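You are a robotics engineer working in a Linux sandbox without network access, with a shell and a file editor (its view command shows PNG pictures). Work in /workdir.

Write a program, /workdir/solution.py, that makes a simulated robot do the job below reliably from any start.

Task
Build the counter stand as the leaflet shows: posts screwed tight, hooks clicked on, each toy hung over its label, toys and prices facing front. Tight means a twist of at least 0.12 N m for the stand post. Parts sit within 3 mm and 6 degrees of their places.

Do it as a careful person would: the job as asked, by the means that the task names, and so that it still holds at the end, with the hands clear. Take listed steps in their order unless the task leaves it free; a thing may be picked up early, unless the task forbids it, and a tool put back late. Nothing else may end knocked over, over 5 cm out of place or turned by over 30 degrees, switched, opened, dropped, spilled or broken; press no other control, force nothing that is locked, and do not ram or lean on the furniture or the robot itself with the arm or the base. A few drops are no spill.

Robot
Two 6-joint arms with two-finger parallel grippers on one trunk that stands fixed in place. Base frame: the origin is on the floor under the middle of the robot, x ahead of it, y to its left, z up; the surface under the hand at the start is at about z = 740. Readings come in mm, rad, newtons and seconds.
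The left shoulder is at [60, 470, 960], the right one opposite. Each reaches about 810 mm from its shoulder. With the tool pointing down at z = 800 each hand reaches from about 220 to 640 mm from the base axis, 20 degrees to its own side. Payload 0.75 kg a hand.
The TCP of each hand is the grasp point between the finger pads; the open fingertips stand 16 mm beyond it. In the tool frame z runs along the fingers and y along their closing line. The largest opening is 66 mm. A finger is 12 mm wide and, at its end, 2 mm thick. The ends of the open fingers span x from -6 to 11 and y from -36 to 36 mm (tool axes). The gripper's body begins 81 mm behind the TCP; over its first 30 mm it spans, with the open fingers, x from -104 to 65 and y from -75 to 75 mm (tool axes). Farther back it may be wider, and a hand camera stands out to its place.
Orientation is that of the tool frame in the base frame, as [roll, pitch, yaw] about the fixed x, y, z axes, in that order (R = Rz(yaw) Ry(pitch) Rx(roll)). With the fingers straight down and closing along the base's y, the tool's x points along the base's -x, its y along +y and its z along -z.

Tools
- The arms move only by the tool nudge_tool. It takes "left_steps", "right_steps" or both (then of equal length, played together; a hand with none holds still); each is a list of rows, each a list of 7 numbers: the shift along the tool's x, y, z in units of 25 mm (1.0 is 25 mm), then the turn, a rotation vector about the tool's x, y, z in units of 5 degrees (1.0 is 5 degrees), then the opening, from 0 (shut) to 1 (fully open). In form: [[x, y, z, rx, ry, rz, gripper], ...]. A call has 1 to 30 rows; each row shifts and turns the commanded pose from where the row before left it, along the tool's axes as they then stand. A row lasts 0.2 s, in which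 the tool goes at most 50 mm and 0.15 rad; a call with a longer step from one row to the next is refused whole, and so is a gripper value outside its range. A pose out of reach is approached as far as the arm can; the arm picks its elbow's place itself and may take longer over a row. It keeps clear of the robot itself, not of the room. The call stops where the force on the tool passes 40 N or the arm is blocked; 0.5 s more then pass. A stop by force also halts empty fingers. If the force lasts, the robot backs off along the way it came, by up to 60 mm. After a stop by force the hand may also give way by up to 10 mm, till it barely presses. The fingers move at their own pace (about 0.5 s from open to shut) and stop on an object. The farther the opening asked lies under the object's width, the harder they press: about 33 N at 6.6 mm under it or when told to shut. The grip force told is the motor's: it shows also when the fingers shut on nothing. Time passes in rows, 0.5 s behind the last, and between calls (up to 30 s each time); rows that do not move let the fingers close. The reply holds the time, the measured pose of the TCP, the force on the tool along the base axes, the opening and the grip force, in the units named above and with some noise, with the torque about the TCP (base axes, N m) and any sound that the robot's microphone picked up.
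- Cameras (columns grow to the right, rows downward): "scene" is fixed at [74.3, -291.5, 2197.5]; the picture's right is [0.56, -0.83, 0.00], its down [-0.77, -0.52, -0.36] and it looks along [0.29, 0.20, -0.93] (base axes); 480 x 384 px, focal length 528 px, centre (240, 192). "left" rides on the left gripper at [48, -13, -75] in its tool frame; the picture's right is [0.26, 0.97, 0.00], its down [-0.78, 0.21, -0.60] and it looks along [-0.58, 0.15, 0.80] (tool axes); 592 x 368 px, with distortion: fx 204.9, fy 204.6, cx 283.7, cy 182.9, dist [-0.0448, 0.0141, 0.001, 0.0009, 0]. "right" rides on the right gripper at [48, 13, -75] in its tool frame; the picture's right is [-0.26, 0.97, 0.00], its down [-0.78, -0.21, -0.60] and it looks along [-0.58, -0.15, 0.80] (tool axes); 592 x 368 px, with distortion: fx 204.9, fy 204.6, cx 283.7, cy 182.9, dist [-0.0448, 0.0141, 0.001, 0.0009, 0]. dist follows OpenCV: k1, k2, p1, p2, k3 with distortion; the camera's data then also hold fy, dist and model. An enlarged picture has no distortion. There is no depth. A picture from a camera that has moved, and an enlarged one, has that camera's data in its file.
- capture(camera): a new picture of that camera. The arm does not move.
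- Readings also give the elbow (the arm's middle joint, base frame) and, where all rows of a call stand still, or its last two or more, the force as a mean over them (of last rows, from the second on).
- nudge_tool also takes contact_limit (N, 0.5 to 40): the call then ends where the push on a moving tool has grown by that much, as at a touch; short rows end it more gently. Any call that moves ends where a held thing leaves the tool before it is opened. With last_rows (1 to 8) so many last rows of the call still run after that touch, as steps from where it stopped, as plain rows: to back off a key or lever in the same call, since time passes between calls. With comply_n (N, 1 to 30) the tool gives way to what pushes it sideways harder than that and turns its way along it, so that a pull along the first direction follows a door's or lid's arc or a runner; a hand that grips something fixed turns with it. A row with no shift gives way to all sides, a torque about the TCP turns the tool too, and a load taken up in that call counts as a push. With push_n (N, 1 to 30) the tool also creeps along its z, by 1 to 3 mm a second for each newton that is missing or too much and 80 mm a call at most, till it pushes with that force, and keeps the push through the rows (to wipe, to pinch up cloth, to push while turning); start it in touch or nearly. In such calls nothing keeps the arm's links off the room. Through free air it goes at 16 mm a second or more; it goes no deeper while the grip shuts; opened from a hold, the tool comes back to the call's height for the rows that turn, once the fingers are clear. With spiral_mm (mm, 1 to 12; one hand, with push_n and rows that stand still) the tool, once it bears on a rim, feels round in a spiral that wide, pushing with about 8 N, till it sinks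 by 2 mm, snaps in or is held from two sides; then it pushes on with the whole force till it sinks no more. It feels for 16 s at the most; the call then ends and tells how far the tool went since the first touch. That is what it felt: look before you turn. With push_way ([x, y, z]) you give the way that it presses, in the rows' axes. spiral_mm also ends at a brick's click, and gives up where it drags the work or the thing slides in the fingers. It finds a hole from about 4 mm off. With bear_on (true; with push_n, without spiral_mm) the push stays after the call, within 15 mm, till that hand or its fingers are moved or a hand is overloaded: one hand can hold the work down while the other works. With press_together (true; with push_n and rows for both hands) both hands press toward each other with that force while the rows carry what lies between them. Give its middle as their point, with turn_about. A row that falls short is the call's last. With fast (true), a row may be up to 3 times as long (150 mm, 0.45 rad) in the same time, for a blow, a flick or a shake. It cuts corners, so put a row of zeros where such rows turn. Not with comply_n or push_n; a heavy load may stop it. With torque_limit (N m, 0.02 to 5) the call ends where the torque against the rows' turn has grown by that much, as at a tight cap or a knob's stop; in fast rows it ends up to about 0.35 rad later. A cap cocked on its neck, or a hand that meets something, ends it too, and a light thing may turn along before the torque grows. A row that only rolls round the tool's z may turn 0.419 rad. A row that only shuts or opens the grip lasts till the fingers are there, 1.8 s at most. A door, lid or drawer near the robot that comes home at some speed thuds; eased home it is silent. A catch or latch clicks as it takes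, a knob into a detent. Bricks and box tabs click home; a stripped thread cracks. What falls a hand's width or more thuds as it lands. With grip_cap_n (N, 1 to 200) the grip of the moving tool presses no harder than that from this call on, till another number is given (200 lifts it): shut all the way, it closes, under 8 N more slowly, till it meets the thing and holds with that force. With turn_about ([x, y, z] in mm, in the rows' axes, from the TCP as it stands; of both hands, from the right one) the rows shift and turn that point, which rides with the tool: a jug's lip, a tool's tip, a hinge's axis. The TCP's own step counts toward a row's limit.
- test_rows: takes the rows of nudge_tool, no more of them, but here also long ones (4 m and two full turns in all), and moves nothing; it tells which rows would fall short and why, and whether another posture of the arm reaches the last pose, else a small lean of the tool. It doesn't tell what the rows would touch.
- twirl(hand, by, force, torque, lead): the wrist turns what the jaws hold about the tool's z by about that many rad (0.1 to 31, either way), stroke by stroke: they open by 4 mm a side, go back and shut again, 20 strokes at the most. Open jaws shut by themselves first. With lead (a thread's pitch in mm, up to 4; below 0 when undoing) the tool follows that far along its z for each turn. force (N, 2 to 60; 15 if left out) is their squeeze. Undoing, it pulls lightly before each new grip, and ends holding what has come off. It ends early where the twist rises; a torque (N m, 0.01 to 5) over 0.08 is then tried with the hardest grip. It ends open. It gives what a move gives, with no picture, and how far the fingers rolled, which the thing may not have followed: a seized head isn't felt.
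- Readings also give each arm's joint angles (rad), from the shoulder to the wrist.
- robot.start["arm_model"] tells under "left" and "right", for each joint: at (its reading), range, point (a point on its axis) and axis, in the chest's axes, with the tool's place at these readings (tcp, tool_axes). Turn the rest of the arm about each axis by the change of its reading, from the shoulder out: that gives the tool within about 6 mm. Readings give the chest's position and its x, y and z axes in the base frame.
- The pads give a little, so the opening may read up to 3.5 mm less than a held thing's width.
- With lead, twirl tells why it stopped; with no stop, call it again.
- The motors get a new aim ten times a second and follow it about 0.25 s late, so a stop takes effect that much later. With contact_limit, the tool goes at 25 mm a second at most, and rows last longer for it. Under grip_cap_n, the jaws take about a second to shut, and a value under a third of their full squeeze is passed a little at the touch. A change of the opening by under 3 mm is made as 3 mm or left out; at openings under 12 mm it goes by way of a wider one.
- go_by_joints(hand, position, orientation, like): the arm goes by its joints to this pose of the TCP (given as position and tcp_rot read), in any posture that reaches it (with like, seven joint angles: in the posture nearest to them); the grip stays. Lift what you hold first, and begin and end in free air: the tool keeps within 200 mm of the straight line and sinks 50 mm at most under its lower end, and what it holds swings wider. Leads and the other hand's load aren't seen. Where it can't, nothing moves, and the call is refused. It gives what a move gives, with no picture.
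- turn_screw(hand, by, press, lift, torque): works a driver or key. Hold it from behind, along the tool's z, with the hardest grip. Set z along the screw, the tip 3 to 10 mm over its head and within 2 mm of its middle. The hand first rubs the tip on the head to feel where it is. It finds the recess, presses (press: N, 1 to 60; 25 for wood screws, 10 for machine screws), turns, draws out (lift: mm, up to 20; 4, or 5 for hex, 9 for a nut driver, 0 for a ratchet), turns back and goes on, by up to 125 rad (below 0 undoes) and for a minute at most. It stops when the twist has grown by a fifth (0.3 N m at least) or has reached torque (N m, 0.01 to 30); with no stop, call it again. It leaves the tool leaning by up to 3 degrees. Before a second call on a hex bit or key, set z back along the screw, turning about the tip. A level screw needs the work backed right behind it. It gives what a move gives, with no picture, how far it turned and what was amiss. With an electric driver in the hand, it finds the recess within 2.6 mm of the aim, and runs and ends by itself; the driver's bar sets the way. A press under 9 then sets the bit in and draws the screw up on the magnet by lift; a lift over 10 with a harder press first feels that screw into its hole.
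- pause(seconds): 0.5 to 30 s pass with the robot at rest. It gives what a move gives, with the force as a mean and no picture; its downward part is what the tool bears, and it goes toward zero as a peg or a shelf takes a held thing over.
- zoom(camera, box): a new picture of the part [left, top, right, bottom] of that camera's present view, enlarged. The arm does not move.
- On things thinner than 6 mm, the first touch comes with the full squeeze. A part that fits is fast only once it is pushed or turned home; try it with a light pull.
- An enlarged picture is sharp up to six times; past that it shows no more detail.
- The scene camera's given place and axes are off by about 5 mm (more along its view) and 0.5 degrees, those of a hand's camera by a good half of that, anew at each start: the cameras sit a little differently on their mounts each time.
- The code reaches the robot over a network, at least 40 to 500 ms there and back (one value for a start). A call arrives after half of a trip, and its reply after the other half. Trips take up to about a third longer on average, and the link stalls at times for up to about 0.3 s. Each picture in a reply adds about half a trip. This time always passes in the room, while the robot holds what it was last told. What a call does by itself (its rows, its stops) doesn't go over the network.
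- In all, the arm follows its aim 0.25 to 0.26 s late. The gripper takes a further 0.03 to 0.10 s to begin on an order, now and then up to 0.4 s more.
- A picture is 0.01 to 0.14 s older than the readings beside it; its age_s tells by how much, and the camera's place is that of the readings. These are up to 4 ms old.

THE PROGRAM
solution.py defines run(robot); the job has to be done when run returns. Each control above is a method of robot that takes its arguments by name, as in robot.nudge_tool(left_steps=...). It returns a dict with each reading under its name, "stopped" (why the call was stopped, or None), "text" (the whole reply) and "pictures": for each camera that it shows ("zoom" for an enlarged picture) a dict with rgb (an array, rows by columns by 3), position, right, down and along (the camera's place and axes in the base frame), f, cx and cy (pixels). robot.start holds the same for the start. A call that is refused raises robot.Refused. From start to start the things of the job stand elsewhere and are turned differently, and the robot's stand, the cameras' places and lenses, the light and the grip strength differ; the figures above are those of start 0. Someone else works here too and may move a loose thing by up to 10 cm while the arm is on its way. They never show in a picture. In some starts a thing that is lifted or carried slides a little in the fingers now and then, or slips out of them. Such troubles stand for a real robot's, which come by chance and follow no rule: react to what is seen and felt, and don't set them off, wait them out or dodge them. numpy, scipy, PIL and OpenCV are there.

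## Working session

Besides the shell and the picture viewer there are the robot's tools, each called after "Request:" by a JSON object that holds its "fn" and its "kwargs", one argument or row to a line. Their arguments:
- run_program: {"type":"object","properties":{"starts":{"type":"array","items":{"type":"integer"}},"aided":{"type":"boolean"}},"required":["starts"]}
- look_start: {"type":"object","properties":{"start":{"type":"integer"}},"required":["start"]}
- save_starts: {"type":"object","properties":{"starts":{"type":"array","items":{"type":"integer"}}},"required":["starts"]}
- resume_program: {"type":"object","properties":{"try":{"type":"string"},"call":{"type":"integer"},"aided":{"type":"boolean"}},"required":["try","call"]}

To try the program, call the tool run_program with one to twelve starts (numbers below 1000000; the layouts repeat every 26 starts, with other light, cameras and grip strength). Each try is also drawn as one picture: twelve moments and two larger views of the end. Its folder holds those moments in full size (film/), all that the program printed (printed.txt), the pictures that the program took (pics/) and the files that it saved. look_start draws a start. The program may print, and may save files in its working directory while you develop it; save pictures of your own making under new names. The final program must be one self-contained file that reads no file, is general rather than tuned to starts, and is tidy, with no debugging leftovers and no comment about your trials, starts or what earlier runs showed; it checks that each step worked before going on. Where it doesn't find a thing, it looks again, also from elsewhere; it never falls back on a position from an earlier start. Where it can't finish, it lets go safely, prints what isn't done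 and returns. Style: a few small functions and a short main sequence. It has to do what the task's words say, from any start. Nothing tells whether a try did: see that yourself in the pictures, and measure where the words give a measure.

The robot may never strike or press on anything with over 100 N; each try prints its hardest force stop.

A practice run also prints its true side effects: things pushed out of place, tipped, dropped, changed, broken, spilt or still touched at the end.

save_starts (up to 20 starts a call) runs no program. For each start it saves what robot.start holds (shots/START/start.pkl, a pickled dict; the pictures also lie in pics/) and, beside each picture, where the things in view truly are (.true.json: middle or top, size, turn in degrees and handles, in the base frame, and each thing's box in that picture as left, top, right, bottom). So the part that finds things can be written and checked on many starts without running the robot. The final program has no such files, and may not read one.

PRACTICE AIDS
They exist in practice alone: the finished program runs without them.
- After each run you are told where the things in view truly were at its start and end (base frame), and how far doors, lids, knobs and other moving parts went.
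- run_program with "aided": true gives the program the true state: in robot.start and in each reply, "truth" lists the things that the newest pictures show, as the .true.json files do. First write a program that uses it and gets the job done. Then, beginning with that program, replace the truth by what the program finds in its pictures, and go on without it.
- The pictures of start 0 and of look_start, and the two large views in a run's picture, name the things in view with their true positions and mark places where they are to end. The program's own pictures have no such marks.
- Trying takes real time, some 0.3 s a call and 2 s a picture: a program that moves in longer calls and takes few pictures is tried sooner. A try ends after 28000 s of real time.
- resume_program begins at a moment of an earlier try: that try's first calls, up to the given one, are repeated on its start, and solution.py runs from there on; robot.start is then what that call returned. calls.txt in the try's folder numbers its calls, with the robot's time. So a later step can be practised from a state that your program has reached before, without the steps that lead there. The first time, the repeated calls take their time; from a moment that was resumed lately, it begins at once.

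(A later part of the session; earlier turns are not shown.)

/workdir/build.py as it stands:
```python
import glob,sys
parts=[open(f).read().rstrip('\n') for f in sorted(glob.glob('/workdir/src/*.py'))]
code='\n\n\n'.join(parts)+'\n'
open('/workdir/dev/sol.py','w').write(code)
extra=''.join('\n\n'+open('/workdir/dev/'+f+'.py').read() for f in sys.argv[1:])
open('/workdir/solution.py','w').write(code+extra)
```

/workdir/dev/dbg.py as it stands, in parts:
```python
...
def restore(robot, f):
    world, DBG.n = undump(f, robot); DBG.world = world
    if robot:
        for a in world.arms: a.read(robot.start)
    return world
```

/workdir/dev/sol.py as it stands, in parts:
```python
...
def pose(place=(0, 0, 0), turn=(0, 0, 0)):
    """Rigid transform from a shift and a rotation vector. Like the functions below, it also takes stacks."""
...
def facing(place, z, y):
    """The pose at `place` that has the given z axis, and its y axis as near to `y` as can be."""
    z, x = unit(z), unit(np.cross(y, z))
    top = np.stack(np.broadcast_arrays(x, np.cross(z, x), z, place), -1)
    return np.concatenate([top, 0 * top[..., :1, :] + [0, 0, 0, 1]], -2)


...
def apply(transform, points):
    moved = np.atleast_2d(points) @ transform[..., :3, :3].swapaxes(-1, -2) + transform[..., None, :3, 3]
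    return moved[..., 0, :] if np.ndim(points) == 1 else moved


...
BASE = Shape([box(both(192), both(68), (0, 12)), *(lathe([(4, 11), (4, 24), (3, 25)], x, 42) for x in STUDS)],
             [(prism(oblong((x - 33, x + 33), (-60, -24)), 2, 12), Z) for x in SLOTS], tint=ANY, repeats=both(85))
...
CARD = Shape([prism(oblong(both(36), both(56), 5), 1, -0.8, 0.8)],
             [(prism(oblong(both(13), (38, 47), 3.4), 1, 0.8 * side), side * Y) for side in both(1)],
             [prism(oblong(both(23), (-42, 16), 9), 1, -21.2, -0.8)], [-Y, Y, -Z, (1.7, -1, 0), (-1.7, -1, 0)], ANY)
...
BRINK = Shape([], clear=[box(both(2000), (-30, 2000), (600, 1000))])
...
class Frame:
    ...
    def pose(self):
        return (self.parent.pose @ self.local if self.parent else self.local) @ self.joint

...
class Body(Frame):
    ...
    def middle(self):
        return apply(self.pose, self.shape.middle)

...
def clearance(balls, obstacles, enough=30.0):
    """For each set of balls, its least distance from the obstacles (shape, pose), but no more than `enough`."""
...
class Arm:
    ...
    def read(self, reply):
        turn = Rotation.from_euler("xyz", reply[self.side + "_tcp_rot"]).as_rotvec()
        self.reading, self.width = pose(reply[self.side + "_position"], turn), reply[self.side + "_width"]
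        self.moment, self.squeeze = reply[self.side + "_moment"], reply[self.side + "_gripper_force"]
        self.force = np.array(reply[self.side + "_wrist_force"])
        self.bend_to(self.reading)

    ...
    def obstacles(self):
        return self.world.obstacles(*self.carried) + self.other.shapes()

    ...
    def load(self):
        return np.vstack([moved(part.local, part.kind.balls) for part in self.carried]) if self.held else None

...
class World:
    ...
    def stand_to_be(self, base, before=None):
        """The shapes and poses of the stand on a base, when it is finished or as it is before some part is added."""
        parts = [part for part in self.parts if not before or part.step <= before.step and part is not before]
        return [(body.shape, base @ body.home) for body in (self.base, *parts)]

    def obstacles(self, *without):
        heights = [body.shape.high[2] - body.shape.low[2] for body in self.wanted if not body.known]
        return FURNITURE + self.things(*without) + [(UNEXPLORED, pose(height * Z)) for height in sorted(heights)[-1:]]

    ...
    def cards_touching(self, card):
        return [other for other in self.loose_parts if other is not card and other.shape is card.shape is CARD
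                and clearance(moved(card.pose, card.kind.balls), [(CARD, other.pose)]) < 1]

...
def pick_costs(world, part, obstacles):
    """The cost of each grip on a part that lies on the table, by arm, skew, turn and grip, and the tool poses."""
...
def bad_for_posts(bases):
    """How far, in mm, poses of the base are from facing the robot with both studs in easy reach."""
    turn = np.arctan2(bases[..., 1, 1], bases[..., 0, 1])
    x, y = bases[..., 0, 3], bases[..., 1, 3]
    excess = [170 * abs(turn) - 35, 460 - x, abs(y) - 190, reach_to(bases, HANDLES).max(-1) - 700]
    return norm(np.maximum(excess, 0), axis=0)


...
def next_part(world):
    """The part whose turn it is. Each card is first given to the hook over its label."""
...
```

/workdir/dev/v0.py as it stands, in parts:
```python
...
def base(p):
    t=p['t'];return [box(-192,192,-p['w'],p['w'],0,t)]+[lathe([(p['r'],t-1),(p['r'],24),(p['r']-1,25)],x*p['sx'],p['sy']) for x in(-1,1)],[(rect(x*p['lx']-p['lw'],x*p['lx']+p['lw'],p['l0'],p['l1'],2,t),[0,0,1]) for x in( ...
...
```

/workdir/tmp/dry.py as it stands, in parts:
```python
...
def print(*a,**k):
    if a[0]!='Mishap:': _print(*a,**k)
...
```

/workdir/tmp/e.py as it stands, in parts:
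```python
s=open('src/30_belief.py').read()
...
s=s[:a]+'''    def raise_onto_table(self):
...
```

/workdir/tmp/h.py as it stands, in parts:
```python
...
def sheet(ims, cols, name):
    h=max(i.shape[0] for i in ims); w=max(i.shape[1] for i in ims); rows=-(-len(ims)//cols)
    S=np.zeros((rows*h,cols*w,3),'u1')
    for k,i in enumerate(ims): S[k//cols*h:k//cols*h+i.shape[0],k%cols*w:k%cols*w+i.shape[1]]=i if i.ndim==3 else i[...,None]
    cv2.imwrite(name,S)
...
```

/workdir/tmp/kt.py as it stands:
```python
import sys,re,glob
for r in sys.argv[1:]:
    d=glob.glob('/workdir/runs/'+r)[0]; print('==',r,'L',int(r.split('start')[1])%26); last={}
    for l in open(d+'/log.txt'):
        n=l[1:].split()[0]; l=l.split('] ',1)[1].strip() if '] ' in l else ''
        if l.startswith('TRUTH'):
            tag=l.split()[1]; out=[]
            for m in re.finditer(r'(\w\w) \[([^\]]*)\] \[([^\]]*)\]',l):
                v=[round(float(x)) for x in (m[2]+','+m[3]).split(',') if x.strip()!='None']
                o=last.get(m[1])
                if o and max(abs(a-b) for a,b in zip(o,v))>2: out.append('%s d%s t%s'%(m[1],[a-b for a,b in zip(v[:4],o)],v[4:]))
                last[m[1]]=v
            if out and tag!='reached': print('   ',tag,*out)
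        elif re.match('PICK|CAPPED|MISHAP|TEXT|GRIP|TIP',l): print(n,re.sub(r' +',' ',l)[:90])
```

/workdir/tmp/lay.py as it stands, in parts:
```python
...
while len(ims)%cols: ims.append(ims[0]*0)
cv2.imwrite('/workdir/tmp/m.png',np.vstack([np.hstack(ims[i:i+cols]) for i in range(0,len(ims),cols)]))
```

```bash
cd /workdir; cat src/30_b*; cat dev/q.py dev/kt.py; cat tmp/dry.py; cat tmp/h.py; cat dev/e1.py
```

```text
# ----------------------------------------------------------------------------------------- where things are believed

class Belief:
    """One Kalman filter over the small errors of all frames."""

    def __init__(self):
        self.frames, self.cov = [], np.zeros((0, 0))

    def update(self, jacobian, weight, pull):
        """Takes in a measurement of `jacobian @ errors`, given as an information matrix and vector."""
        shared = self.cov @ jacobian.T
        gain = shared @ inv(np.eye(6) + weight @ jacobian @ shared)
        self.cov -= gain @ weight @ shared.T
        self.cov = (self.cov + self.cov.T) / 2
        for frame, step in zip(self.frames, screw((gain @ pull).reshape(-1, 6))):
            frame.local = frame.local @ step


class Frame:
    """A pose that hangs on a parent frame (None: the room) by an uncertain transform and a known joint."""

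    def __init__(self, belief, parent, local, cov):
        self.belief, self.parent, self.local, self.joint = belief, parent, local, np.eye(4)
        self.rows = slice(len(belief.cov), len(belief.cov) + 6)
        belief.frames.append(self)
        belief.cov = np.pad(belief.cov, (0, 6))
        self.loosen(cov)

    @property
    def pose(self):
        return (self.parent.pose @ self.local if self.parent else self.local) @ self.joint

    def jacobian(self):
        result = self.parent.jacobian() if self.parent else np.zeros((6, len(self.belief.cov)))
        result[:, self.rows] = adjoint(self.pose @ self.joint.T)
        return result

    def seen_from(self, other):
        """The pose in the other frame, its covariance in its own axes, and its Jacobian by all errors."""
        own = self.pose
        jacobian = adjoint(inv(own)) @ (self.jacobian() - (other.jacobian() if other else 0))
        return inv(other.pose) @ own if other else own, jacobian @ self.belief.cov @ jacobian.T, jacobian

    def loosen(self, cov, axes=None):
        """Adds uncertainty, given in the frame's own axes or in those of a pose in the room."""
        change = np.eye(6) if axes is None else adjoint(inv(self.pose) @ axes)
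        self.belief.cov[self.rows, self.rows] += change @ cov @ change.T

    def fade(self, kept):
        self.belief.cov[self.rows] *= kept
        self.belief.cov[:, self.rows] *= kept

    def put(self, parent, local, cov, axes=None):
        """Forgets all about this frame and starts anew."""
        self.parent, self.local = parent, local
        self.fade(0)
        self.loosen(cov, axes)

    def relabel(self, turn):
        """Turns the frame's own axes."""
        change, cov, self.local = adjoint(inv(turn)), self.belief.cov, self.local @ turn
        cov[self.rows] = change @ cov[self.rows]
        cov[:, self.rows] = cov[:, self.rows] @ change.T

    def hang_on(self, parent):
        """Makes the frame move with another one from now on."""
        self.local, cov, jacobian = self.seen_from(parent)
        self.parent, shared = parent, jacobian @ self.belief.cov
        shared[:, self.rows] = cov
        self.belief.cov[self.rows], self.belief.cov[:, self.rows] = shared, shared.T


class Body(Frame):
    """A thing on the table. It counts as an obstacle only while it is `known` where it is."""
    spread, propped, looks, home = 12.0, 0.0, np.zeros((4, 1)), np.eye(4)

    def __init__(self, belief, name, shape):
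        super().__init__(belief, None, np.eye(4), scatter(0, 0))
        self.name, self.shape, self.known = name, shape, False

    @property
    def middle(self):
        return apply(self.pose, self.shape.middle)

    def read_print(self, picture, placed, screens):
        """Takes in what is printed on the body, where that matters."""

    def raise_onto_table(self):
        """Raises the body if it seems to be sunk into the table, and returns by how much."""
        sunk = max(TABLE - apply(self.pose, np.vstack(self.shape.ends))[:, 2].min(), 0)
        self.local = pose(sunk * Z) @ self.local
        self.loosen(scatter(sunk * Z, 0), np.eye(4))
        return sunk

    def doubt(self, placed, eye):
        """Covariance, in its own axes, of a pose at which the body was glimpsed resting on the table."""
        middle, slant = apply(placed, self.shape.middle), self.propped / self.shape.radius / DEG
        cov = scatter((self.spread, self.spread, 0.1), (slant + 0.03, slant + 0.03, 4 / self.shape.radius / DEG))
        cov[:3, :3] += np.outer(unit(eye - middle), unit(eye - middle)) * self.propped ** 2
        change = adjoint(inv(placed) @ pose(middle))
        return change @ cov @ change.T
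# quick start for aided tests: calibrate, then take the bodies from a saved survey
import re, glob
START=int(re.search(r'start(\d+)', os.getcwd())[1]) if 'start' in os.getcwd() else 0
LAYOUT, VARIANT = START % 26, START // 26 % 10
def quick(robot):
    old=undump(sorted(glob.glob('/workdir/tmp/seen/%d.pkl'%LAYOUT)+glob.glob('/workdir/tmp/seen/%d[a-z].pkl'%LAYOUT))[-1], robot)[0]
    w=World(robot); DBG.world=w; lay_out(w); w.wanted.update(w.bodies)
    for arm in w.arms:
        with contextlib.suppress(NoWay): arm.glide(pose(max(1100 - arm.tool.pose[2, 3], 20) * Z) @ arm.tool.pose, free=False)
    locate(w, w.base)
    calibrate(w, 430, [(-0.3, 0.4, 1), (-0.7, 0.1, 1), (-0.3, 0.8, 1)])
    w.wanted=set()
    for b,o in zip(w.bodies[1:],old.bodies[1:]):
        b.known,b.looks=o.known,o.looks
        b.put(None, w.base.pose@inv(old.base.pose)@o.pose, scatter(2,0.7))
    calibrate(w, 240, [(-1, 0.2, 1), (-0.6, 1, 0.6), (-1, 0.5, 0.4)])
    return w
def truth(w, tag, pat='card'):
    w.call('capture', camera='scene'); out=[]
    for t in DBG.truth if isinstance(DBG.truth,list) else DBG.truth['scene']:
        if re.search(pat,t['name']): out.append('%s %s %s'%(t['name'][:2], np.round(t.get('centre', t.get('middle',0))).astype(int).tolist(), [t.get(k) for k in ('yaw','tilt')]))
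    note('TRUTH', tag, *out)
def capped(arm, opening, cap, rows=1):
    arm.opening=opening; t=DBG.t
    r=arm.world.call('nudge_tool', grip_cap_n=cap, **{arm.side+'_steps':[[0.]*6+[opening/WIDEST]]*rows})
    note('CAPPED', cap, arm.width, arm.squeeze, r['stopped'], round(DBG.t-t,1))
def tpick(world, part, later):
    kind, (costs, tools) = part.kind, pick_costs(world, part, world.obstacles())
    costs += np.broadcast_to(later, (2, len(kind.widths)))[:, None, None]
    side, skew, turn, grip = np.unravel_index(costs.argmin(), costs.shape)
    note('PICK', 'ybgp'[part.looks[0].argmax()], side, skew, turn, grip, costs.min().round(1), np.isfinite(costs).sum(), kind.grips[0, grip, :3, 3], kind.grips[0, grip, :3, 2])
    if costs.min()==np.inf: raise NoWay('none')
    arm, angle, width = world.arms[side], kind.skews[skew], kind.widths[grip]
    arm.other.park()
    reach_for(arm, part, inv(part.pose) @ tools[skew, turn, grip], opening_for(width + 16 * abs(angle)))
    buried = bool(world.cards_touching(part)) or is_buried(world, part)
    truth(world,'reached')
    capped(arm, 0, (200, 3, 1)[VARIANT])
    truth(world,'shut')
    if VARIANT:
        arm.glide(arm.tool.pose @ pose(50 * abs(angle) * np.sign(arm.tool.pose[2, 1]) * Y), 6, free=False)
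        truth(world,'tipped')
    part.put(arm.tool, inv(kind.grips[turn, grip]), scatter((2.5, 1, 2.5), (3, 4, 3)), arm.tool.pose); arm.held=part
    lift(arm, part, buried)
    truth(world,'lifted')
    capped(arm, 0, 200)
    truth(world,'firm')
    put_down(arm)
def run(robot):
    w=quick(robot); next_part(w); DBG.limit=330
    cards=sorted((p for p in w.parts if p.kind is CARDS and p.known), key=lambda p: w.bodies.index(p.host))
    special=[c for c in cards if clearance(moved(c.pose, CARDS.balls), w.things(c))<4]
    try:
        truth(w,'start')
        for c in special:
            attempt(w, lambda w: (locate(w,c), tpick(w,c,0)))
        a=w.arms[0]; a.park(); capped(a,0,200); capped(a,30,200); capped(a,0,3); capped(a,0,200)
    except Enough: pass
# offline dry run with perfect execution: dry.py STATEFILE...
exec(open('/workdir/tmp/h.py').read())
import time
V=os.environ.get('V','MISHAP')
import re
class D: n=0; hand=0; tow=0; log=[]
def note(*a):
    if a[0]=='HANDOVER': D.log.append('H')
    if a[0]=='TOW': D.log.append('T')
    if a[0]=='ASIDE': D.log.append(' A:'+a[1][:4])
    if a[0]=='SWING': D.log.append('s%d'%a[2])
    if a[0]=='INSTALL': D.log.append(' '+a[1][:2])
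    if re.search(V,str(a[0])): print('   ',D.n,*a,flush=True)
def checkpoint(*a): pass
def _follow(s,path,*a,**k):
    D.n+=1; s.joints=s.goal=np.array(path[-1])
    for link,bend in zip(s.links,bends(s.joints)): link.joint=bend
Arm.follow=_follow
def _grip(s,o):
    D.n+=1; s.opening=float(o); s.width=s.opening if o else sys._getframe(1).f_locals.get('width',0)*1.0
    s.moment=[0,0,.1]; s.squeeze=float(os.environ.get('SQ',22))
Arm.grip=_grip
def _look(s,c,ce,r,*b): D.n+=1; return [1]*len(b)
World.look=_look; World.glimpse=lambda s,b:_look(s,0,0,0,b); World.call=lambda *a,**k:None; World.snap=lambda *a:None; World.measure=lambda *a:1
def find(w,bodies):
    D.n+=25
    for b in bodies: b.known=True
    return True
Frame.loosen=lambda *a:None
def _press(s,*a): s.world.heard+='snap'
Arm.press=_press
_route=Arm.route
def _r(s,g):
    try: return _route(s,g)
    except NoWay:
        e=np.array([s.joints,g]); o=s.world.obstacles(s); nm={id(v):k for k,v in _named().items()}
        near=[[nm.get(id(x[0])) for x in o if s.room(q,[x],load=s.load())<20] for q in e]
        print('      ROUTE',s.side,[sys._getframe(k).f_code.co_name for k in (2,3,4)],s.held and s.held.name,s.room(e,o,load=s.load()),leeway(e),near,s.poses(e)[6][:,:3,3].round().tolist()); dump((s.world,s,g),'/workdir/tmp/route_%s_%d.pkl'%(f,D.n)); raise
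Arm.route=_r
_print=print
def print(*a,**k):
    if a[0]!='Mishap:': _print(*a,**k)
if __name__=='__main__':
  for f in sys.argv[1:]:
    w=restore(None,f if '/' in f else '/workdir/tmp/seen/%s.pkl'%f); D.n=0; D.log=[]; t=time.time()
    for p,st in zip(w.parts,[2,2,3,4,4,4,4,5,5,6,6,7,7,7,7,8]): p.turned=0; p.step=st; p.home=p.host.home@p.seat
    if not hasattr(w,'brinks'): w.brinks=[(BRINK, facing((-a * c, -b * c, 0), Z, (a, b, 0))) for a, b, c in pickle.load(open('/workdir/tmp/brinks.pkl','rb')).get(int(f),[])]
    a=topdown(w); b0=w.base.pose
    build(w)
    print(f,b0[:2,3].round(),round(turn_of(b0)[2]/DEG),'->',w.base.pose[:2,3].round(),round(turn_of(w.base.pose)[2]/DEG),D.n,'calls %.0fs'%(time.time()-t),''.join(D.log),'NOT DONE',[p.name for p in w.parts if not p.done],flush=True)
    cv2.imwrite('/workdir/tmp/dry_%s.png'%f.split('/')[-1],np.hstack([a,topdown(w)]))
import sys; sys.path.insert(0,'/workdir')
exec(open('/workdir/dev/sol.py').read()); exec(open('/workdir/dev/dbg.py').read()); exec(open('/workdir/dev/x.py').read())
import glob
def note(*a): print(*a)
def sheet(ims, cols, name):
    h=max(i.shape[0] for i in ims); w=max(i.shape[1] for i in ims); rows=-(-len(ims)//cols)
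    S=np.zeros((rows*h,cols*w,3),'u1')
    for k,i in enumerate(ims): S[k//cols*h:k//cols*h+i.shape[0],k%cols*w:k%cols*w+i.shape[1]]=i if i.ndim==3 else i[...,None]
    cv2.imwrite(name,S)
def topdown(w, extra=(), k=0.5):
    im=np.full((int(750*k),int(1400*k),3),255,'u1')
    def dr(shape,T,col):
        E=apply(T,np.vstack(shape.ends)); U=(np.c_[760-E[:,1],930-E[:,0]]*k).round().astype(int).reshape(-1,2,2)
        cv2.polylines(im,list(U),False,col,1,cv2.LINE_AA)
    for s,T in extra: dr(s,T,(0,180,0))
    for b in w.bodies:
        if b.known: dr(b.shape,b.pose,(0,0,200) if b is w.base else (0,0,0))
    return cv2.rectangle(im,(0,0),im.shape[1::-1],(200,0,0))
_run=run
def run(robot):
    DBG.limit=2600
    try: _run(robot)
    except Enough: print('ENOUGH',[p.name for p in DBG.world.parts if not p.done])
```

```bash
cd /workdir; cat tmp/sq.py; python tmp/sq.py 2>&1 | tail -30 | cut -c1-200; cat tmp/pen.py; cat lg
```

```text
import re,glob,numpy as np
R=[]
for f in glob.glob('/workdir/runs/04[0-3]_*/log.txt')+glob.glob('/workdir/runs/03[7-9]_*/log.txt'):
    g=[(m[1],float(m[2]),float(m[3]),float(m[4])) for m in re.finditer(r'GRIP (\D+) ([\d.]+) ([\d.]+) ([\d.]+)\n',open(f).read())]
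    if not g: continue
    top=max(x[3] for x in g); R+=[(x[0],x[2],x[3]/top) for x in g]
for k in set(r[0] for r in R):
    print(k, np.histogram([r[2] for r in R if r[0]==k], [0,.6,.7,.75,.8,.84,.88,.92,.96,1.01])[0])
toy card [  0   1   7  11   0   0   9  27 210]
header [ 0  0  0  0  0  0  0  2 30]
hook [  0   0   0   0   0   0   0  13 172]
price holder [  0   0   0   0   0   0   0   5 125]
bar [ 0  0  1  2  0  0  0  5 83]
post [  0   0   0   0   0   0   0   6 129]
exec(open('/workdir/tmp/h.py').read())
import re
for f in sorted(glob.glob('/workdir/tmp/seen/*.pkl'),key=lambda f:int(re.search(r'(\d+)b?\.pkl',f)[1])):
    w=restore(None,f); out=[]
    for a in w.parts:
        if a.shape is not CARD or not a.known: continue
        P=box(np.linspace(-35,35,36),[0],np.linspace(-55,55,56)); W=apply(a.pose,P)
        for b in w.bodies:
            if b is a or not b.known: continue
            L=apply(inv(b.pose),W)
            if b.shape is CARD:
                over=(abs(L[:,0])<36)&(abs(L[:,2])<56)
                if over.any():
                    bl=(abs(L[:,0])<23)&(L[:,2]>-42)&(L[:,2]<16)
                    out.append('%s-%s ov %d y %.1f..%.1f%s'%('ybgp'[a.looks[0].argmax()],'ybgp'[b.looks[0].argmax()],over.sum()*4,L[over,1].min(),L[over,1].max(),' BL %d y %.1f'%(bl.sum()*4,L[bl,1].mean()) if bl.any() else ''))
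            else:
                d=b.shape.distance(apply(inv(b.pose)@a.pose,a.shape.balls(3)[:,:3])).min()
                d2=a.shape.distance(apply(inv(a.pose)@b.pose,b.shape.balls(4)[:,:3])).min() if norm(a.middle-b.middle)<b.shape.radius+70 and b.shape is not LEAFLET else 9
                if min(d,d2)<-1.2: out.append('%s-%s %.1f %.1f'%('ybgp'[a.looks[0].argmax()],b.name,d,d2))
    print(f.split('/')[-1],' | '.join(out))
#!/bin/bash
# usage: lg RUN [regex] [width] [from] [to]
d=/workdir/runs/$1; [ -d $d ] || d=$(ls -d /workdir/runs/$1* | head -1)
sed -E -e 's/ +/ /g; s/\[ /[/g; s/\. / /g; s/ \]/]/g; s/-0([] ])/0\1/g; s/^\[([0-9]+) [0-9]+s c[0-9]+\]/\1/; s/ share//; s/ 0.00 sur 0.0 inno.*//' $d/log.txt | awk -v a=${4:-0} -v b=${5:-99999} '$1+0>=a && $1+0<=b' | grep -E "${2:-.}" | cut -c1-${3:-170}
```

```bash
cd /workdir; python build.py dbg x e1; timeout 500 python tmp/pen.py 2>&1 | tail -40 | cut -c1-200; grep -n "def slide" -A22 src/40_v*; grep -n "class Fit" -A22 src/40_v*
```

```text
Traceback (most recent call last):
  File "/workdir/tmp/pen.py", line 3, in <module>
    for f in sorted(glob.glob('/workdir/tmp/seen/*.pkl'),key=lambda f:int(re.search(r'(\d+)b?\.pkl',f)[1])):
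             ~~~~~~^^^^^^^^^^^^^^^^^^^^^^^^^^^^^^^^^^^^^^^^^^^^^^^^^^^^^^^^^^^^^^^^^^^^^^^^^^^^^^^^^^^^^^^^
  File "/workdir/tmp/pen.py", line 3, in <lambda>
    for f in sorted(glob.glob('/workdir/tmp/seen/*.pkl'),key=lambda f:int(re.search(r'(\d+)b?\.pkl',f)[1])):
                                                                          ~~~~~~~~~~~~~~~~~~~~~~~~~~~~^^^
TypeError: 'NoneType' object is not subscriptable
99:    def slide(self, windows, scale, placed, *probes):
100-        """The best (score, pose) that comes of sliding a body about; each probe is some of its points and their maps."""
101-        scores, reach, placed = 1.0, windows.shape[-1] // 2, placed.copy()
102-        for points, maps in probes:
103-            cells = ((self.project(apply(placed, points)) + 0.5) // scale).astype(int) + reach + 1
104-            columns, rows = cells.clip(0, np.subtract(windows.shape[2:0:-1], 1)).T
105-            scores *= windows[maps, rows, columns].sum(0, dtype="u2") / np.float32(255 * len(points) + 1)
106-        _, score, _, spot = cv2.minMaxLoc(scores)
107-        placed[:2, 3] += (np.array(spot) - reach) * scale * apply(placed, probes[0][0])[:, 2].mean() / self.focal
108-        return score, placed
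109-
110-    def search(self, shape, placed, cov, screens, count):
111-        """Tries poses round the given one, each at all shifts near by. Returns (score, pose) of the best few."""
112-        points, ways = self.outline(shape, placed, screens, 100)
113-        if len(points) < 15:
114-            return []
115-        flow = self.flow(placed, points)
116-        warp = flow - flow.mean(0)
117-        wander = 2 * np.sqrt(np.linalg.eigvalsh(flow.mean(0) @ cov @ flow.mean(0).T)[-1]) + 3
118-        scale = int(np.clip(max(np.sqrt((warp @ cov * warp).sum() / len(warp)) / 3, wander / 16) + 0.5, 1, 6))
119-        windows = windows_on(self.edges(scale), min(int(wander / scale) + 1, 24))
120-        draws = RANDOM.multivariate_normal(np.zeros(6), cov, count, check_valid="ignore")
121-        tried = placed @ screw(draws * np.linspace(0, 2, count)[:, None] ** 0.5)
32:class Fit:
33-    """A pose in the camera, the share of the outline that shows there, and the pose's information matrix."""
34-    pose: np.ndarray
35-    share: float
36-    weight: np.ndarray
37-    surprise: float
38-    merit: float
39-
40-
41-class Picture:
42-    """An enlarged picture, which is free of distortion."""
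43-
44-    def __init__(self, data):
45-        self.rgb, self.focal, self.centre = data["rgb"], data["f"], np.array([data["cx"], data["cy"]]) - 0.5
46-        self.size = np.array(self.rgb.shape[1::-1])
47-        self.light, self.maps = cv2.GaussianBlur(LIGHT[self.rgb], (0, 0), 0.6), {}
48-
49-    def project(self, points):
50-        return points[..., :2] / points[..., 2:].clip(1) * self.focal + self.centre
51-
52-    def holds(self, points):
53-        pixels = self.project(points)
54-        return (points[:, 2] > 35) & (pixels > 3).all(1) & (pixels < self.size - 4).all(1)
```

```bash
cd /workdir; sed -i 's/(\\d+)b?/(\\d+)[a-z]?/' tmp/pen.py; timeout 500 python tmp/pen.py 2>&1 | awk 'NF>1' | cut -c1-220
```

```text
1.pkl y-rack -2.0 -1.9
2.pkl g-b ov 1136 y -6.6..-4.5 | b-g ov 1152 y 4.5..6.6 BL 400 y 5.2
2c.pkl g-b ov 1156 y 0.9..1.3 | b-g ov 1156 y -1.3..-0.9 BL 404 y -1.0
3b.pkl g-p ov 472 y -1.0..-0.8 | p-g ov 472 y 0.8..1.0 BL 4 y 1.0
3.pkl g-p ov 480 y -0.9..-0.6 | p-g ov 476 y 0.6..0.9 BL 4 y 0.9
7c.pkl y-y ov 2312 y 0.6..1.7 BL 1152 y 1.4 | y-y ov 2312 y -1.7..-0.6
7.pkl b-y ov 2328 y 1.3..2.1 BL 1152 y 1.8 | y-b ov 2328 y -2.1..-1.3
8.pkl y-rack -1.7 -1.5
9c.pkl y-g ov 1276 y 2.1..31.3 BL 32 y 7.6 | g-y ov 1116 y -27.5..-2.0 BL 92 y -24.1
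9.pkl y-g ov 1300 y 3.5..31.7 BL 44 y 8.5 | g-y ov 1124 y -28.3..-3.6 BL 84 y -25.3
10.pkl b-rack -1.9 -2.1
12c.pkl p-g ov 120 y -11.1..-10.2 | g-rack -1.7 -1.3 | g-p ov 92 y 10.1..10.9
12b.pkl p-g ov 112 y -11.6..-10.6 | g-rack -2.3 -2.8 | g-p ov 88 y 10.6..11.4
12.pkl p-g ov 108 y -11.2..-10.3 | g-p ov 80 y 10.3..11.0
14.pkl b-p ov 2844 y -84.4..-14.6 BL 252 y -48.7 | p-b ov 96 y 29.8..40.3
14c.pkl b-p ov 2844 y -84.4..-14.6 BL 252 y -48.7 | p-b ov 96 y 29.8..40.3
19c.pkl p-g ov 532 y 1.4..8.4 | g-p ov 556 y -8.5..-1.5
19.pkl p-g ov 548 y 1.3..8.3 | g-rack -2.4 -2.6 | g-p ov 580 y -8.6..-1.2
20.pkl b-rack -2.8 -2.9
21c.pkl b-p ov 1240 y 1.0..1.5 BL 480 y 1.3 | p-b ov 1224 y -1.5..-1.0
21.pkl b-p ov 1248 y 0.9..1.3 BL 480 y 1.2 | p-b ov 1260 y -1.4..-0.9
21b.pkl p-b ov 1260 y -1.8..-1.3 | b-p ov 1248 y 1.3..1.8 BL 468 y 1.7
22c.pkl p-g ov 3744 y 1.7..19.3 BL 368 y 2.9 | g-p ov 3456 y 1.5..17.9 BL 1972 y 12.1
22b.pkl g-g ov 3600 y 1.2..18.3 BL 368 y 2.5 | g-g ov 3312 y -17.1..-1.5 BL 1344 y -11.8
22.pkl g-g ov 3600 y 1.2..18.3 BL 368 y 2.5 | g-g ov 3312 y -17.1..-1.5 BL 1344 y -11.8
25c.pkl b-g ov 1356 y -1.1..-0.4 BL 504 y -0.6 | g-b ov 1360 y 0.4..1.1
25.pkl b-g ov 1352 y -1.3..-0.6 BL 496 y -0.9 | g-b ov 1344 y 0.6..1.3
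25b.pkl g-b ov 1324 y 0.1..0.8 | p-rack -1.0 -1.3 | b-g ov 1316 y -0.8..-0.1 BL 480 y -0.2
```

```bash
cd /workdir; for f in runs/0[34]*/log.txt; do grep -n "MISHAP.*left the tool" $f | cut -d: -f1 | while read n; do echo "$(basename $(dirname $f)) $(head -$n $f | grep -E 'GRIP|SEAT|HANDOVER|STEP|DOWN' | tail -2 | sed -E 's/ +/ /g' | cut -c1-48 | tr '\n' '|') $(sed -n ${n}p $f | cut -c1-18)"; done; done | cut -c1-170
```

```text
039_start56 [619 1239s c50] STEP 1 ([[0.1, -2.8, 42.9], [-0.|[641 1271s c50] SEAT 0.7| [643 1274s c50] MI
040_start48 [307 736s c87] GRIP price holder 11 10.1 33.4|[308 739s c88] DOWN price holder 500 -14.6 45 [ | [777 1637s c177] M
040_start81 [334 804s c53] STEP 1 ([[0.9, -0.7, 4.2]], [0.1,|[525 1224s c59] GRIP bar 3.5 3.5 33.0| [526 1227s c59] MI
042_start47 [701 1782s c118] STEP 1 ([[0.2, -0.0, 1.9]], [-0|[724 1838s c119] GRIP hook 3.0 2.7 26.9| [725 1840s c119] M
042_start71 [1352 3347s c448] GRIP post 20 19.0 28.0|[1353 3349s c448] SEAT 0.5| [1355 3358s c448] 
042_start74 [355 795s c161] GRIP bar 20.0 19.5 30.6|[356 798s c163] DOWN bar 8 -3.7 24 [ 516. -485. | [357 802s c163] MI
042_start74 [836 1793s c222] SEAT inf|[836 1793s c223] HANDOVER bar 5.8 [17. 18. 17. 1| [840 1810s c223] M
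043_start77 [250 704s c148] GRIP post 20 18.7 25.1|[251 706s c148] SEAT 0.3| [252 709s c148] MI
043_start80 [551 1368s c157] SEAT inf|[551 1368s c159] HANDOVER bar 6.7 [18. 18. 19. 1| [553 1379s c160] M
043_start85 [1363 2496s c129] STEP 1 ([[0.1, 0.3, 1.4]], [0.|[1392 2555s c130] GRIP hook 3.0 2.7 24.2| [1393 2557s c130] 
043_start92 [307 710s c61] GRIP post 20 18.7 33.3|[308 712s c61] SEAT 3.0| [309 716s c61] MIS
044_start2648 [91 209s c7] DOWN toy card 177 -9.6 45 [655. 600|[115 252s c9] DOWN toy card 464 -10.5 45 [613. 5| [131 281s c9] MISH
044_start2673 [81 137s c6] DOWN toy card 313 -10.3 45 [708. 44| [121 202s c15] MIS
```

```bash
cd /workdir; cat > tmp/bo.py <<'E'
exec(open('/workdir/tmp/h.py').read())
import re
def note(*a): pass
def latest(n): return sorted(glob.glob('/workdir/tmp/seen/%d.pkl'%n)+glob.glob('/workdir/tmp/seen/%d[a-z].pkl'%n))[-1]
for n in range(26):
    w=restore(None,latest(n) if n!=12 else '/workdir/tmp/seen/12b.pkl'); out=[]
    for p,st in zip(w.parts,[2,2,3,4,4,4,4,5,5,6,6,7,7,7,7,8]): p.turned=0; p.step=st; p.home=p.host.home@p.seat
    if not hasattr(w,'brinks'): w.brinks=[(BRINK, facing((-a * c, -b * c, 0), Z, (a, b, 0))) for a, b, c in pickle.load(open('/workdir/tmp/brinks.pkl','rb')).get(n,[])]
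    next_part(w)
    fixtures = w.obstacles(w.base, *w.parts)
    for part in w.loose_parts:
        nm=part.name[:2] if part.shape is not CARD else 'C'+'ybgp'[w.parts.index(part.host)-3]
        br=clearance(np.r_[part.middle,0][None],w.brinks,100.)+30
        if br<45: out.append('%s BRINK %d t%d'%(nm,br,len(w.cards_touching(part))))
        if bad_for_posts(w.base.pose)>45: continue
        around = fixtures + [(o.shape, o.pose) for o in w.loose_parts if o.step > part.step or o is part]
        a,b=(pick_costs(w, part, around + more)[0] for more in ([(BASE,w.base.pose)], w.stand_to_be(w.base.pose, part)))
        na,nb=np.isfinite(a).sum(),np.isfinite(b).sum()
        if b.min()>a.min()+1 or nb<na/3 or nb<4: out.append('%s %s %.1f>%.1f n%d>%d'%(nm,apply(inv(w.base.pose),part.middle)[:2].round(),a.min(),b.min(),na,nb))
    print(n,' | '.join(out),flush=True)
E
python tmp/bo.py 2>&1 | sed -E 's/ +/ /g; s/\. / /g; s/\.\]/]/g' | cut -c1-330
```

```text
0 he BRINK 27 t0
1 Cp BRINK 14 t0 | he BRINK 43 t0
2 Cp BRINK 28 t0
3 Cy BRINK 43 t0 | Cg [-16 251] 4.8>5.3 n17>1
4 pr BRINK 11 t0
5 ho [212 59] 3.7>4.0 n25>6 | Cg [-275 140] 6.5>6.8 n4>2 | Cb BRINK 8 t0 | pr BRINK 23 t0
6 Cb [-155 187] 4.7>5.3 n21>3 | Cg BRINK 40 t0 | he BRINK 16 t0
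7 Cb [-26 167] 5.0>5.4 n22>3 | Cy [-70 212] 3.8>3.8 n20>5
8 Cp BRINK 13 t0
9 Cg BRINK 18 t1
10 pr [184 135] 4.3>inf n12>0 | he BRINK 44 t0
11 Cy [-100 173] 3.9>4.9 n21>7
12 he BRINK 44 t0
13 pr BRINK 4 t0 | pr BRINK 2 t0
14 he BRINK 43 t0
15 he BRINK 37 t0
16 Cb BRINK 38 t0 | pr BRINK 37 t0
17 
18 Cg [-145 159] 5.0>5.6 n19>6 | pr BRINK 39 t0 | pr [ 93 167] 1.8>5.9 n56>3
19 
20 he BRINK 44 t0
21 Cg BRINK 8 t0 | pr [178 104] 1.7>3.0 n83>7
22 he BRINK 35 t0
23 ho [197 46] 3.7>4.1 n28>7 | Cy BRINK 25 t0
24 
25 pr BRINK 36 t0 | pr BRINK -5 t0 | he BRINK 39 t0
```

```bash
cd /workdir; cat > tmp/br.py <<'E'
exec(open('/workdir/tmp/h.py').read())
ims=[]
for n,run in (('19c','043_start97'),('9c','043_start87')):
    w=restore(None,'/workdir/tmp/seen/%s.pkl'%n); next_part(w)
    for p in w.parts:
        if p.shape is CARD: print(n,'ybgp'[w.parts.index(p.host)-3],p.middle.round(),p.pose[:3,1].round(2),p.pose[:3,2].round(2),round(clearance(np.r_[p.middle,0][None],w.brinks,300.)+30))
    ims.append(cv2.resize(cv2.imread(sorted(glob.glob('/workdir/runs/%s/plan*.jpg'%run))[0]),None,fx=.6,fy=.6,interpolation=cv2.INTER_AREA))
sheet(ims,1,'/workdir/tmp/m.png')
E
python tmp/br.py; ./lg 043_start97 'PICK toy|TIP|GRIP toy|MISHAP|PULL|CLING|thud' 130 | head -30
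```

```text
19c b [476. 503. 755.] [ 0. -0.  1.] [-0.73 -0.69 -0.  ] 196
19c y [464. 285. 754.] [ 0. -0.  1.] [-0.97  0.26  0.  ] 253
19c p [274. 472. 758.] [-0.06  0.16  0.98] [-0.35  0.92 -0.18] 64
19c g [256. 385. 759.] [-0.14 -0.    0.99] [-0.96 -0.26 -0.14] 46
9c b [587. 366. 753.] [-0.01  0.    1.  ] [0.89 0.45 0.01] 321
9c p [375. 558. 752.] [-0.01  0.    1.  ] [-0.27 -0.96 -0.  ] 109
9c y [360. 253. 754.] [ 0.05 -0.11  0.99] [-0.89 -0.46 -0.01] 94
9c g [284. 280. 758.] [0.45 0.1  0.89] [ 0.86  0.2  -0.47] 18
918 PICK toy card 0 6 0 14 3.8 20 [-31.61 0 54.28] [0.87 0 -0.5]
929 TIP 0.0
931 GRIP toy card 1.6 0.8 31.3
965 PICK toy card 0 3 0 33 9.4 89 [-34.5 0 28.5] [1 0 -0.]
973 TIP 0.0
975 GRIP toy card 1.6 0.5 30.3
990 GRIP toy card 1.6 0.5 31.2
1020 PICK toy card 0 6 0 127 10.3 12 [40.08 0 -14.28] [-0.87 0 0.5]
1030 TIP 9.0
1032 GRIP toy card 1.6 0.0 30.8
1032 PULL [39.12 94.11 91.12 95.14 58.22 28.33 -1.87 inf inf inf -47.16 -40.89 -50.9 -38.88 -2.85 22.14]
1037 CLING False
1049 GRIP toy card 1.6 0.3 30.7
1081 PICK toy card 0 3 0 33 7.5 107 [-34.5 0 28.5] [1 0 -0.]
1088 MISHAP the toy card is not where it was [24.0, 14.4]
1113 PICK toy card 0 4 0 10 6.1 127 [-27.22 0 56.11] [0.5 0 -0.87]
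1119 TIP 0.0
1120 TEXT ['heard: thud']
1121 GRIP toy card 1.6 0.0 24.8
1137 MISHAP the toy card does not show in the fingers [14.1, 65.9]
1230 MISHAP the toy card is nowhere to be seen [65.9, 65.9]
1308 MISHAP the toy card is nowhere to be seen [65.9, 65.9]
1420 MISHAP the toy card is nowhere to be seen [65.9, 65.9]
1503 MISHAP the toy card is nowhere to be seen [65.9, 65.9]
1601 MISHAP the toy card is nowhere to be seen [65.9, 65.9]
```

View /workdir/tmp/m.png

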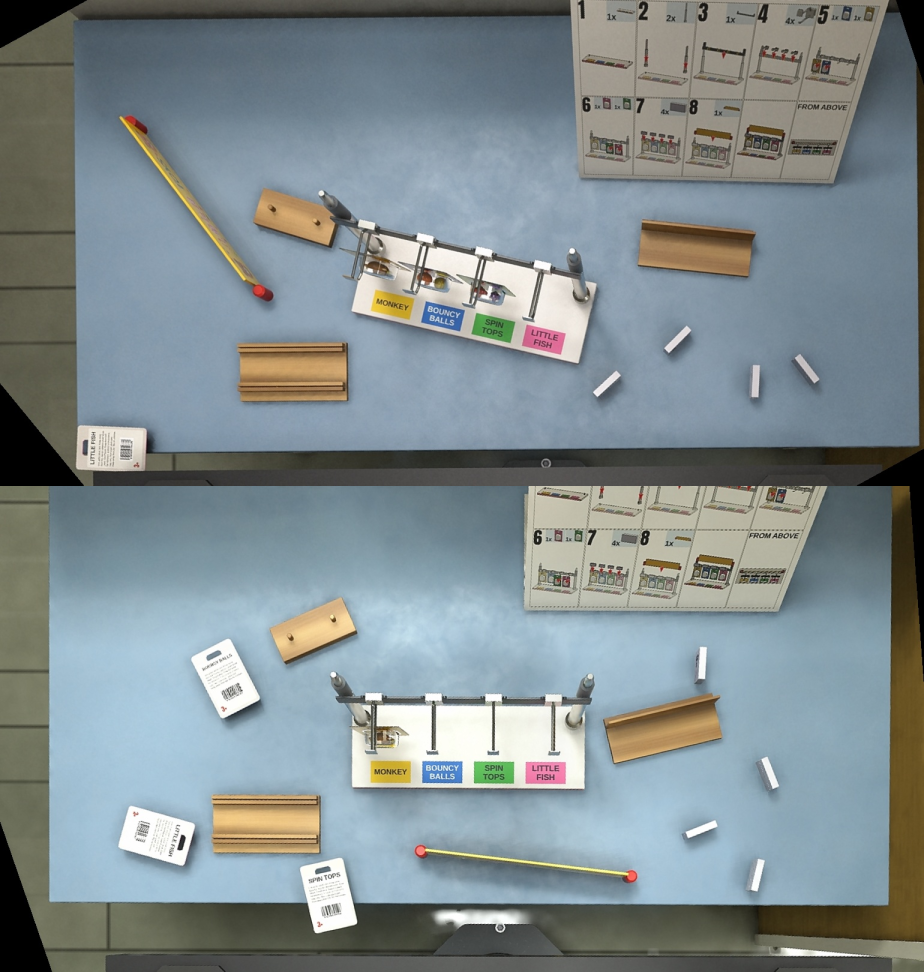

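```bash
cd /workdir; cat fm; ./lg 043_start97 . 150 1026 1040; ./fm 043_start97 1024-1038 1082-1090
```

```text
#!/bin/bash
# usage: fm RUN from-to [from-to ...]   (env P=regex, N=max, C=cols, S=scale)
d=runs/$1; shift
files=""
for r in "$@"; do a=${r%-*}; b=${r#*-}; files="$files $(ls $d/fits/*.jpg | grep -E "${P:-.}" | awk -F/ -v a=$a -v b=$b '{n=substr($4,1,4)+0; if (n>=a&&n<=b) print}')"; done
python mont.py ${O:-tmp/m.png} ${C:-3} ${S:-0.75} $(echo $files | tr ' ' '\n' | head -${N:-12})
1026 move l 4 3.0s tcp [282 344.4 788.4] miss [-2.5 0.9 -0.7] dq [-0.6 1.1 6.1 -3.2 -0.7 10.8] F [0.3 -0.7 -0.5] w 27.5
1027 move l 2 1.9s tcp [284.8 342.9 789.4] miss [0.3 -0.6 0.3] dq [1.8 -4 1.7 -3.8 -4.8 4.1] F [1.8 -0.2 -1.7] w 27.5
1028 PRINT toy card 0 [0.51 0.49 0.67 0.4] [0.67 0 0.17 0]
1028 fit l_toy_card ok 0.78 sur 0.0 inno [0 0 0 0 0 0.] at [257.4 385.9 756.4]
1029 move l 3 2.8s tcp [275.8 353.5 776.1] miss [-1.7 1 0.8] dq [0.8 -3.7 5.8 -2.1 1 4.5] F [0.9 0 -1.3] w 27.5
1030 move l 2 1.9s tcp [276.6 352.7 775.3] miss [-0.8 0.2 0.1] dq [1.9 -1.5 2.4 -4.3 -1 5.9] F [-1.1 1.2 -0.6] w 27.5
1030 TIP 9.0
1031 move l 6 2.6s tcp [252.3 373.1 809.3] miss [-1 0.8 0] dq [1.6 -3.6 5.6 -1.2 -3.7 4.1] F [-1 -0.1 -0.2] w 27.5
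1032 GRIP toy card 1.6 0.0 30.8
1032 PULL [39.12 94.11 91.12 95.14 58.22 28.33 -1.87 inf inf inf -47.16 -40.89 -50.9 -38.88 -2.85 22.14]
1033 move l 9 3.7s tcp [251 295.9 818.9] miss [-1.1 -1.7 -0.8] dq [-5.6 4.4 -3 -3.1 1.1 -1.2] F [0.1 -1.2 -1.3] w 0.0
1034 move l 6 2.7s tcp [251.4 295 858.5] miss [0.4 -1 -0.4] dq [0.2 -0.2 -1 -2.2 -4.3 1.1] F [0.8 0 -0.9] w 0.0
1035 fit s_toy_card FAIL 0.11 sur 1.2 inno [-1.5 -5.9 -1.1 0.1 -6 0.6] at [278.9 390.3 786.9]
1036 fit l_toy_card FAIL
1037 fit r_toy_card FAIL 0.45 sur 1.0 inno [-5 1.2 -1.5 -1.7 5.5 -3.4] at [277.4 390.6 787.9]
1037 CLING False
1037 SEAT inf
1037 HANDOVER toy card 5.1 [17 17 18 21 21 21 21 22 21 22 22 23.] [24.82 0 56.12] [-0.26 0 -0.97]
1038 move l 3 10.3s tcp [308.7 -38.2 948] miss [-2 -1.6 -1.2] dq [-5.3 2.5 -1.7 -1.2 -3 -5.7] F [-0.3 -1.2 -0.6] w 0.0
1039 move r 2 3.8s tcp [259.5 -89.8 1017.4] miss [-0.9 -1.3 -2.9] dq [0.1 -0.9 8.9 3.3 -4.3 -11] F [0.2 -0.6 -0.5] w 14.6
```

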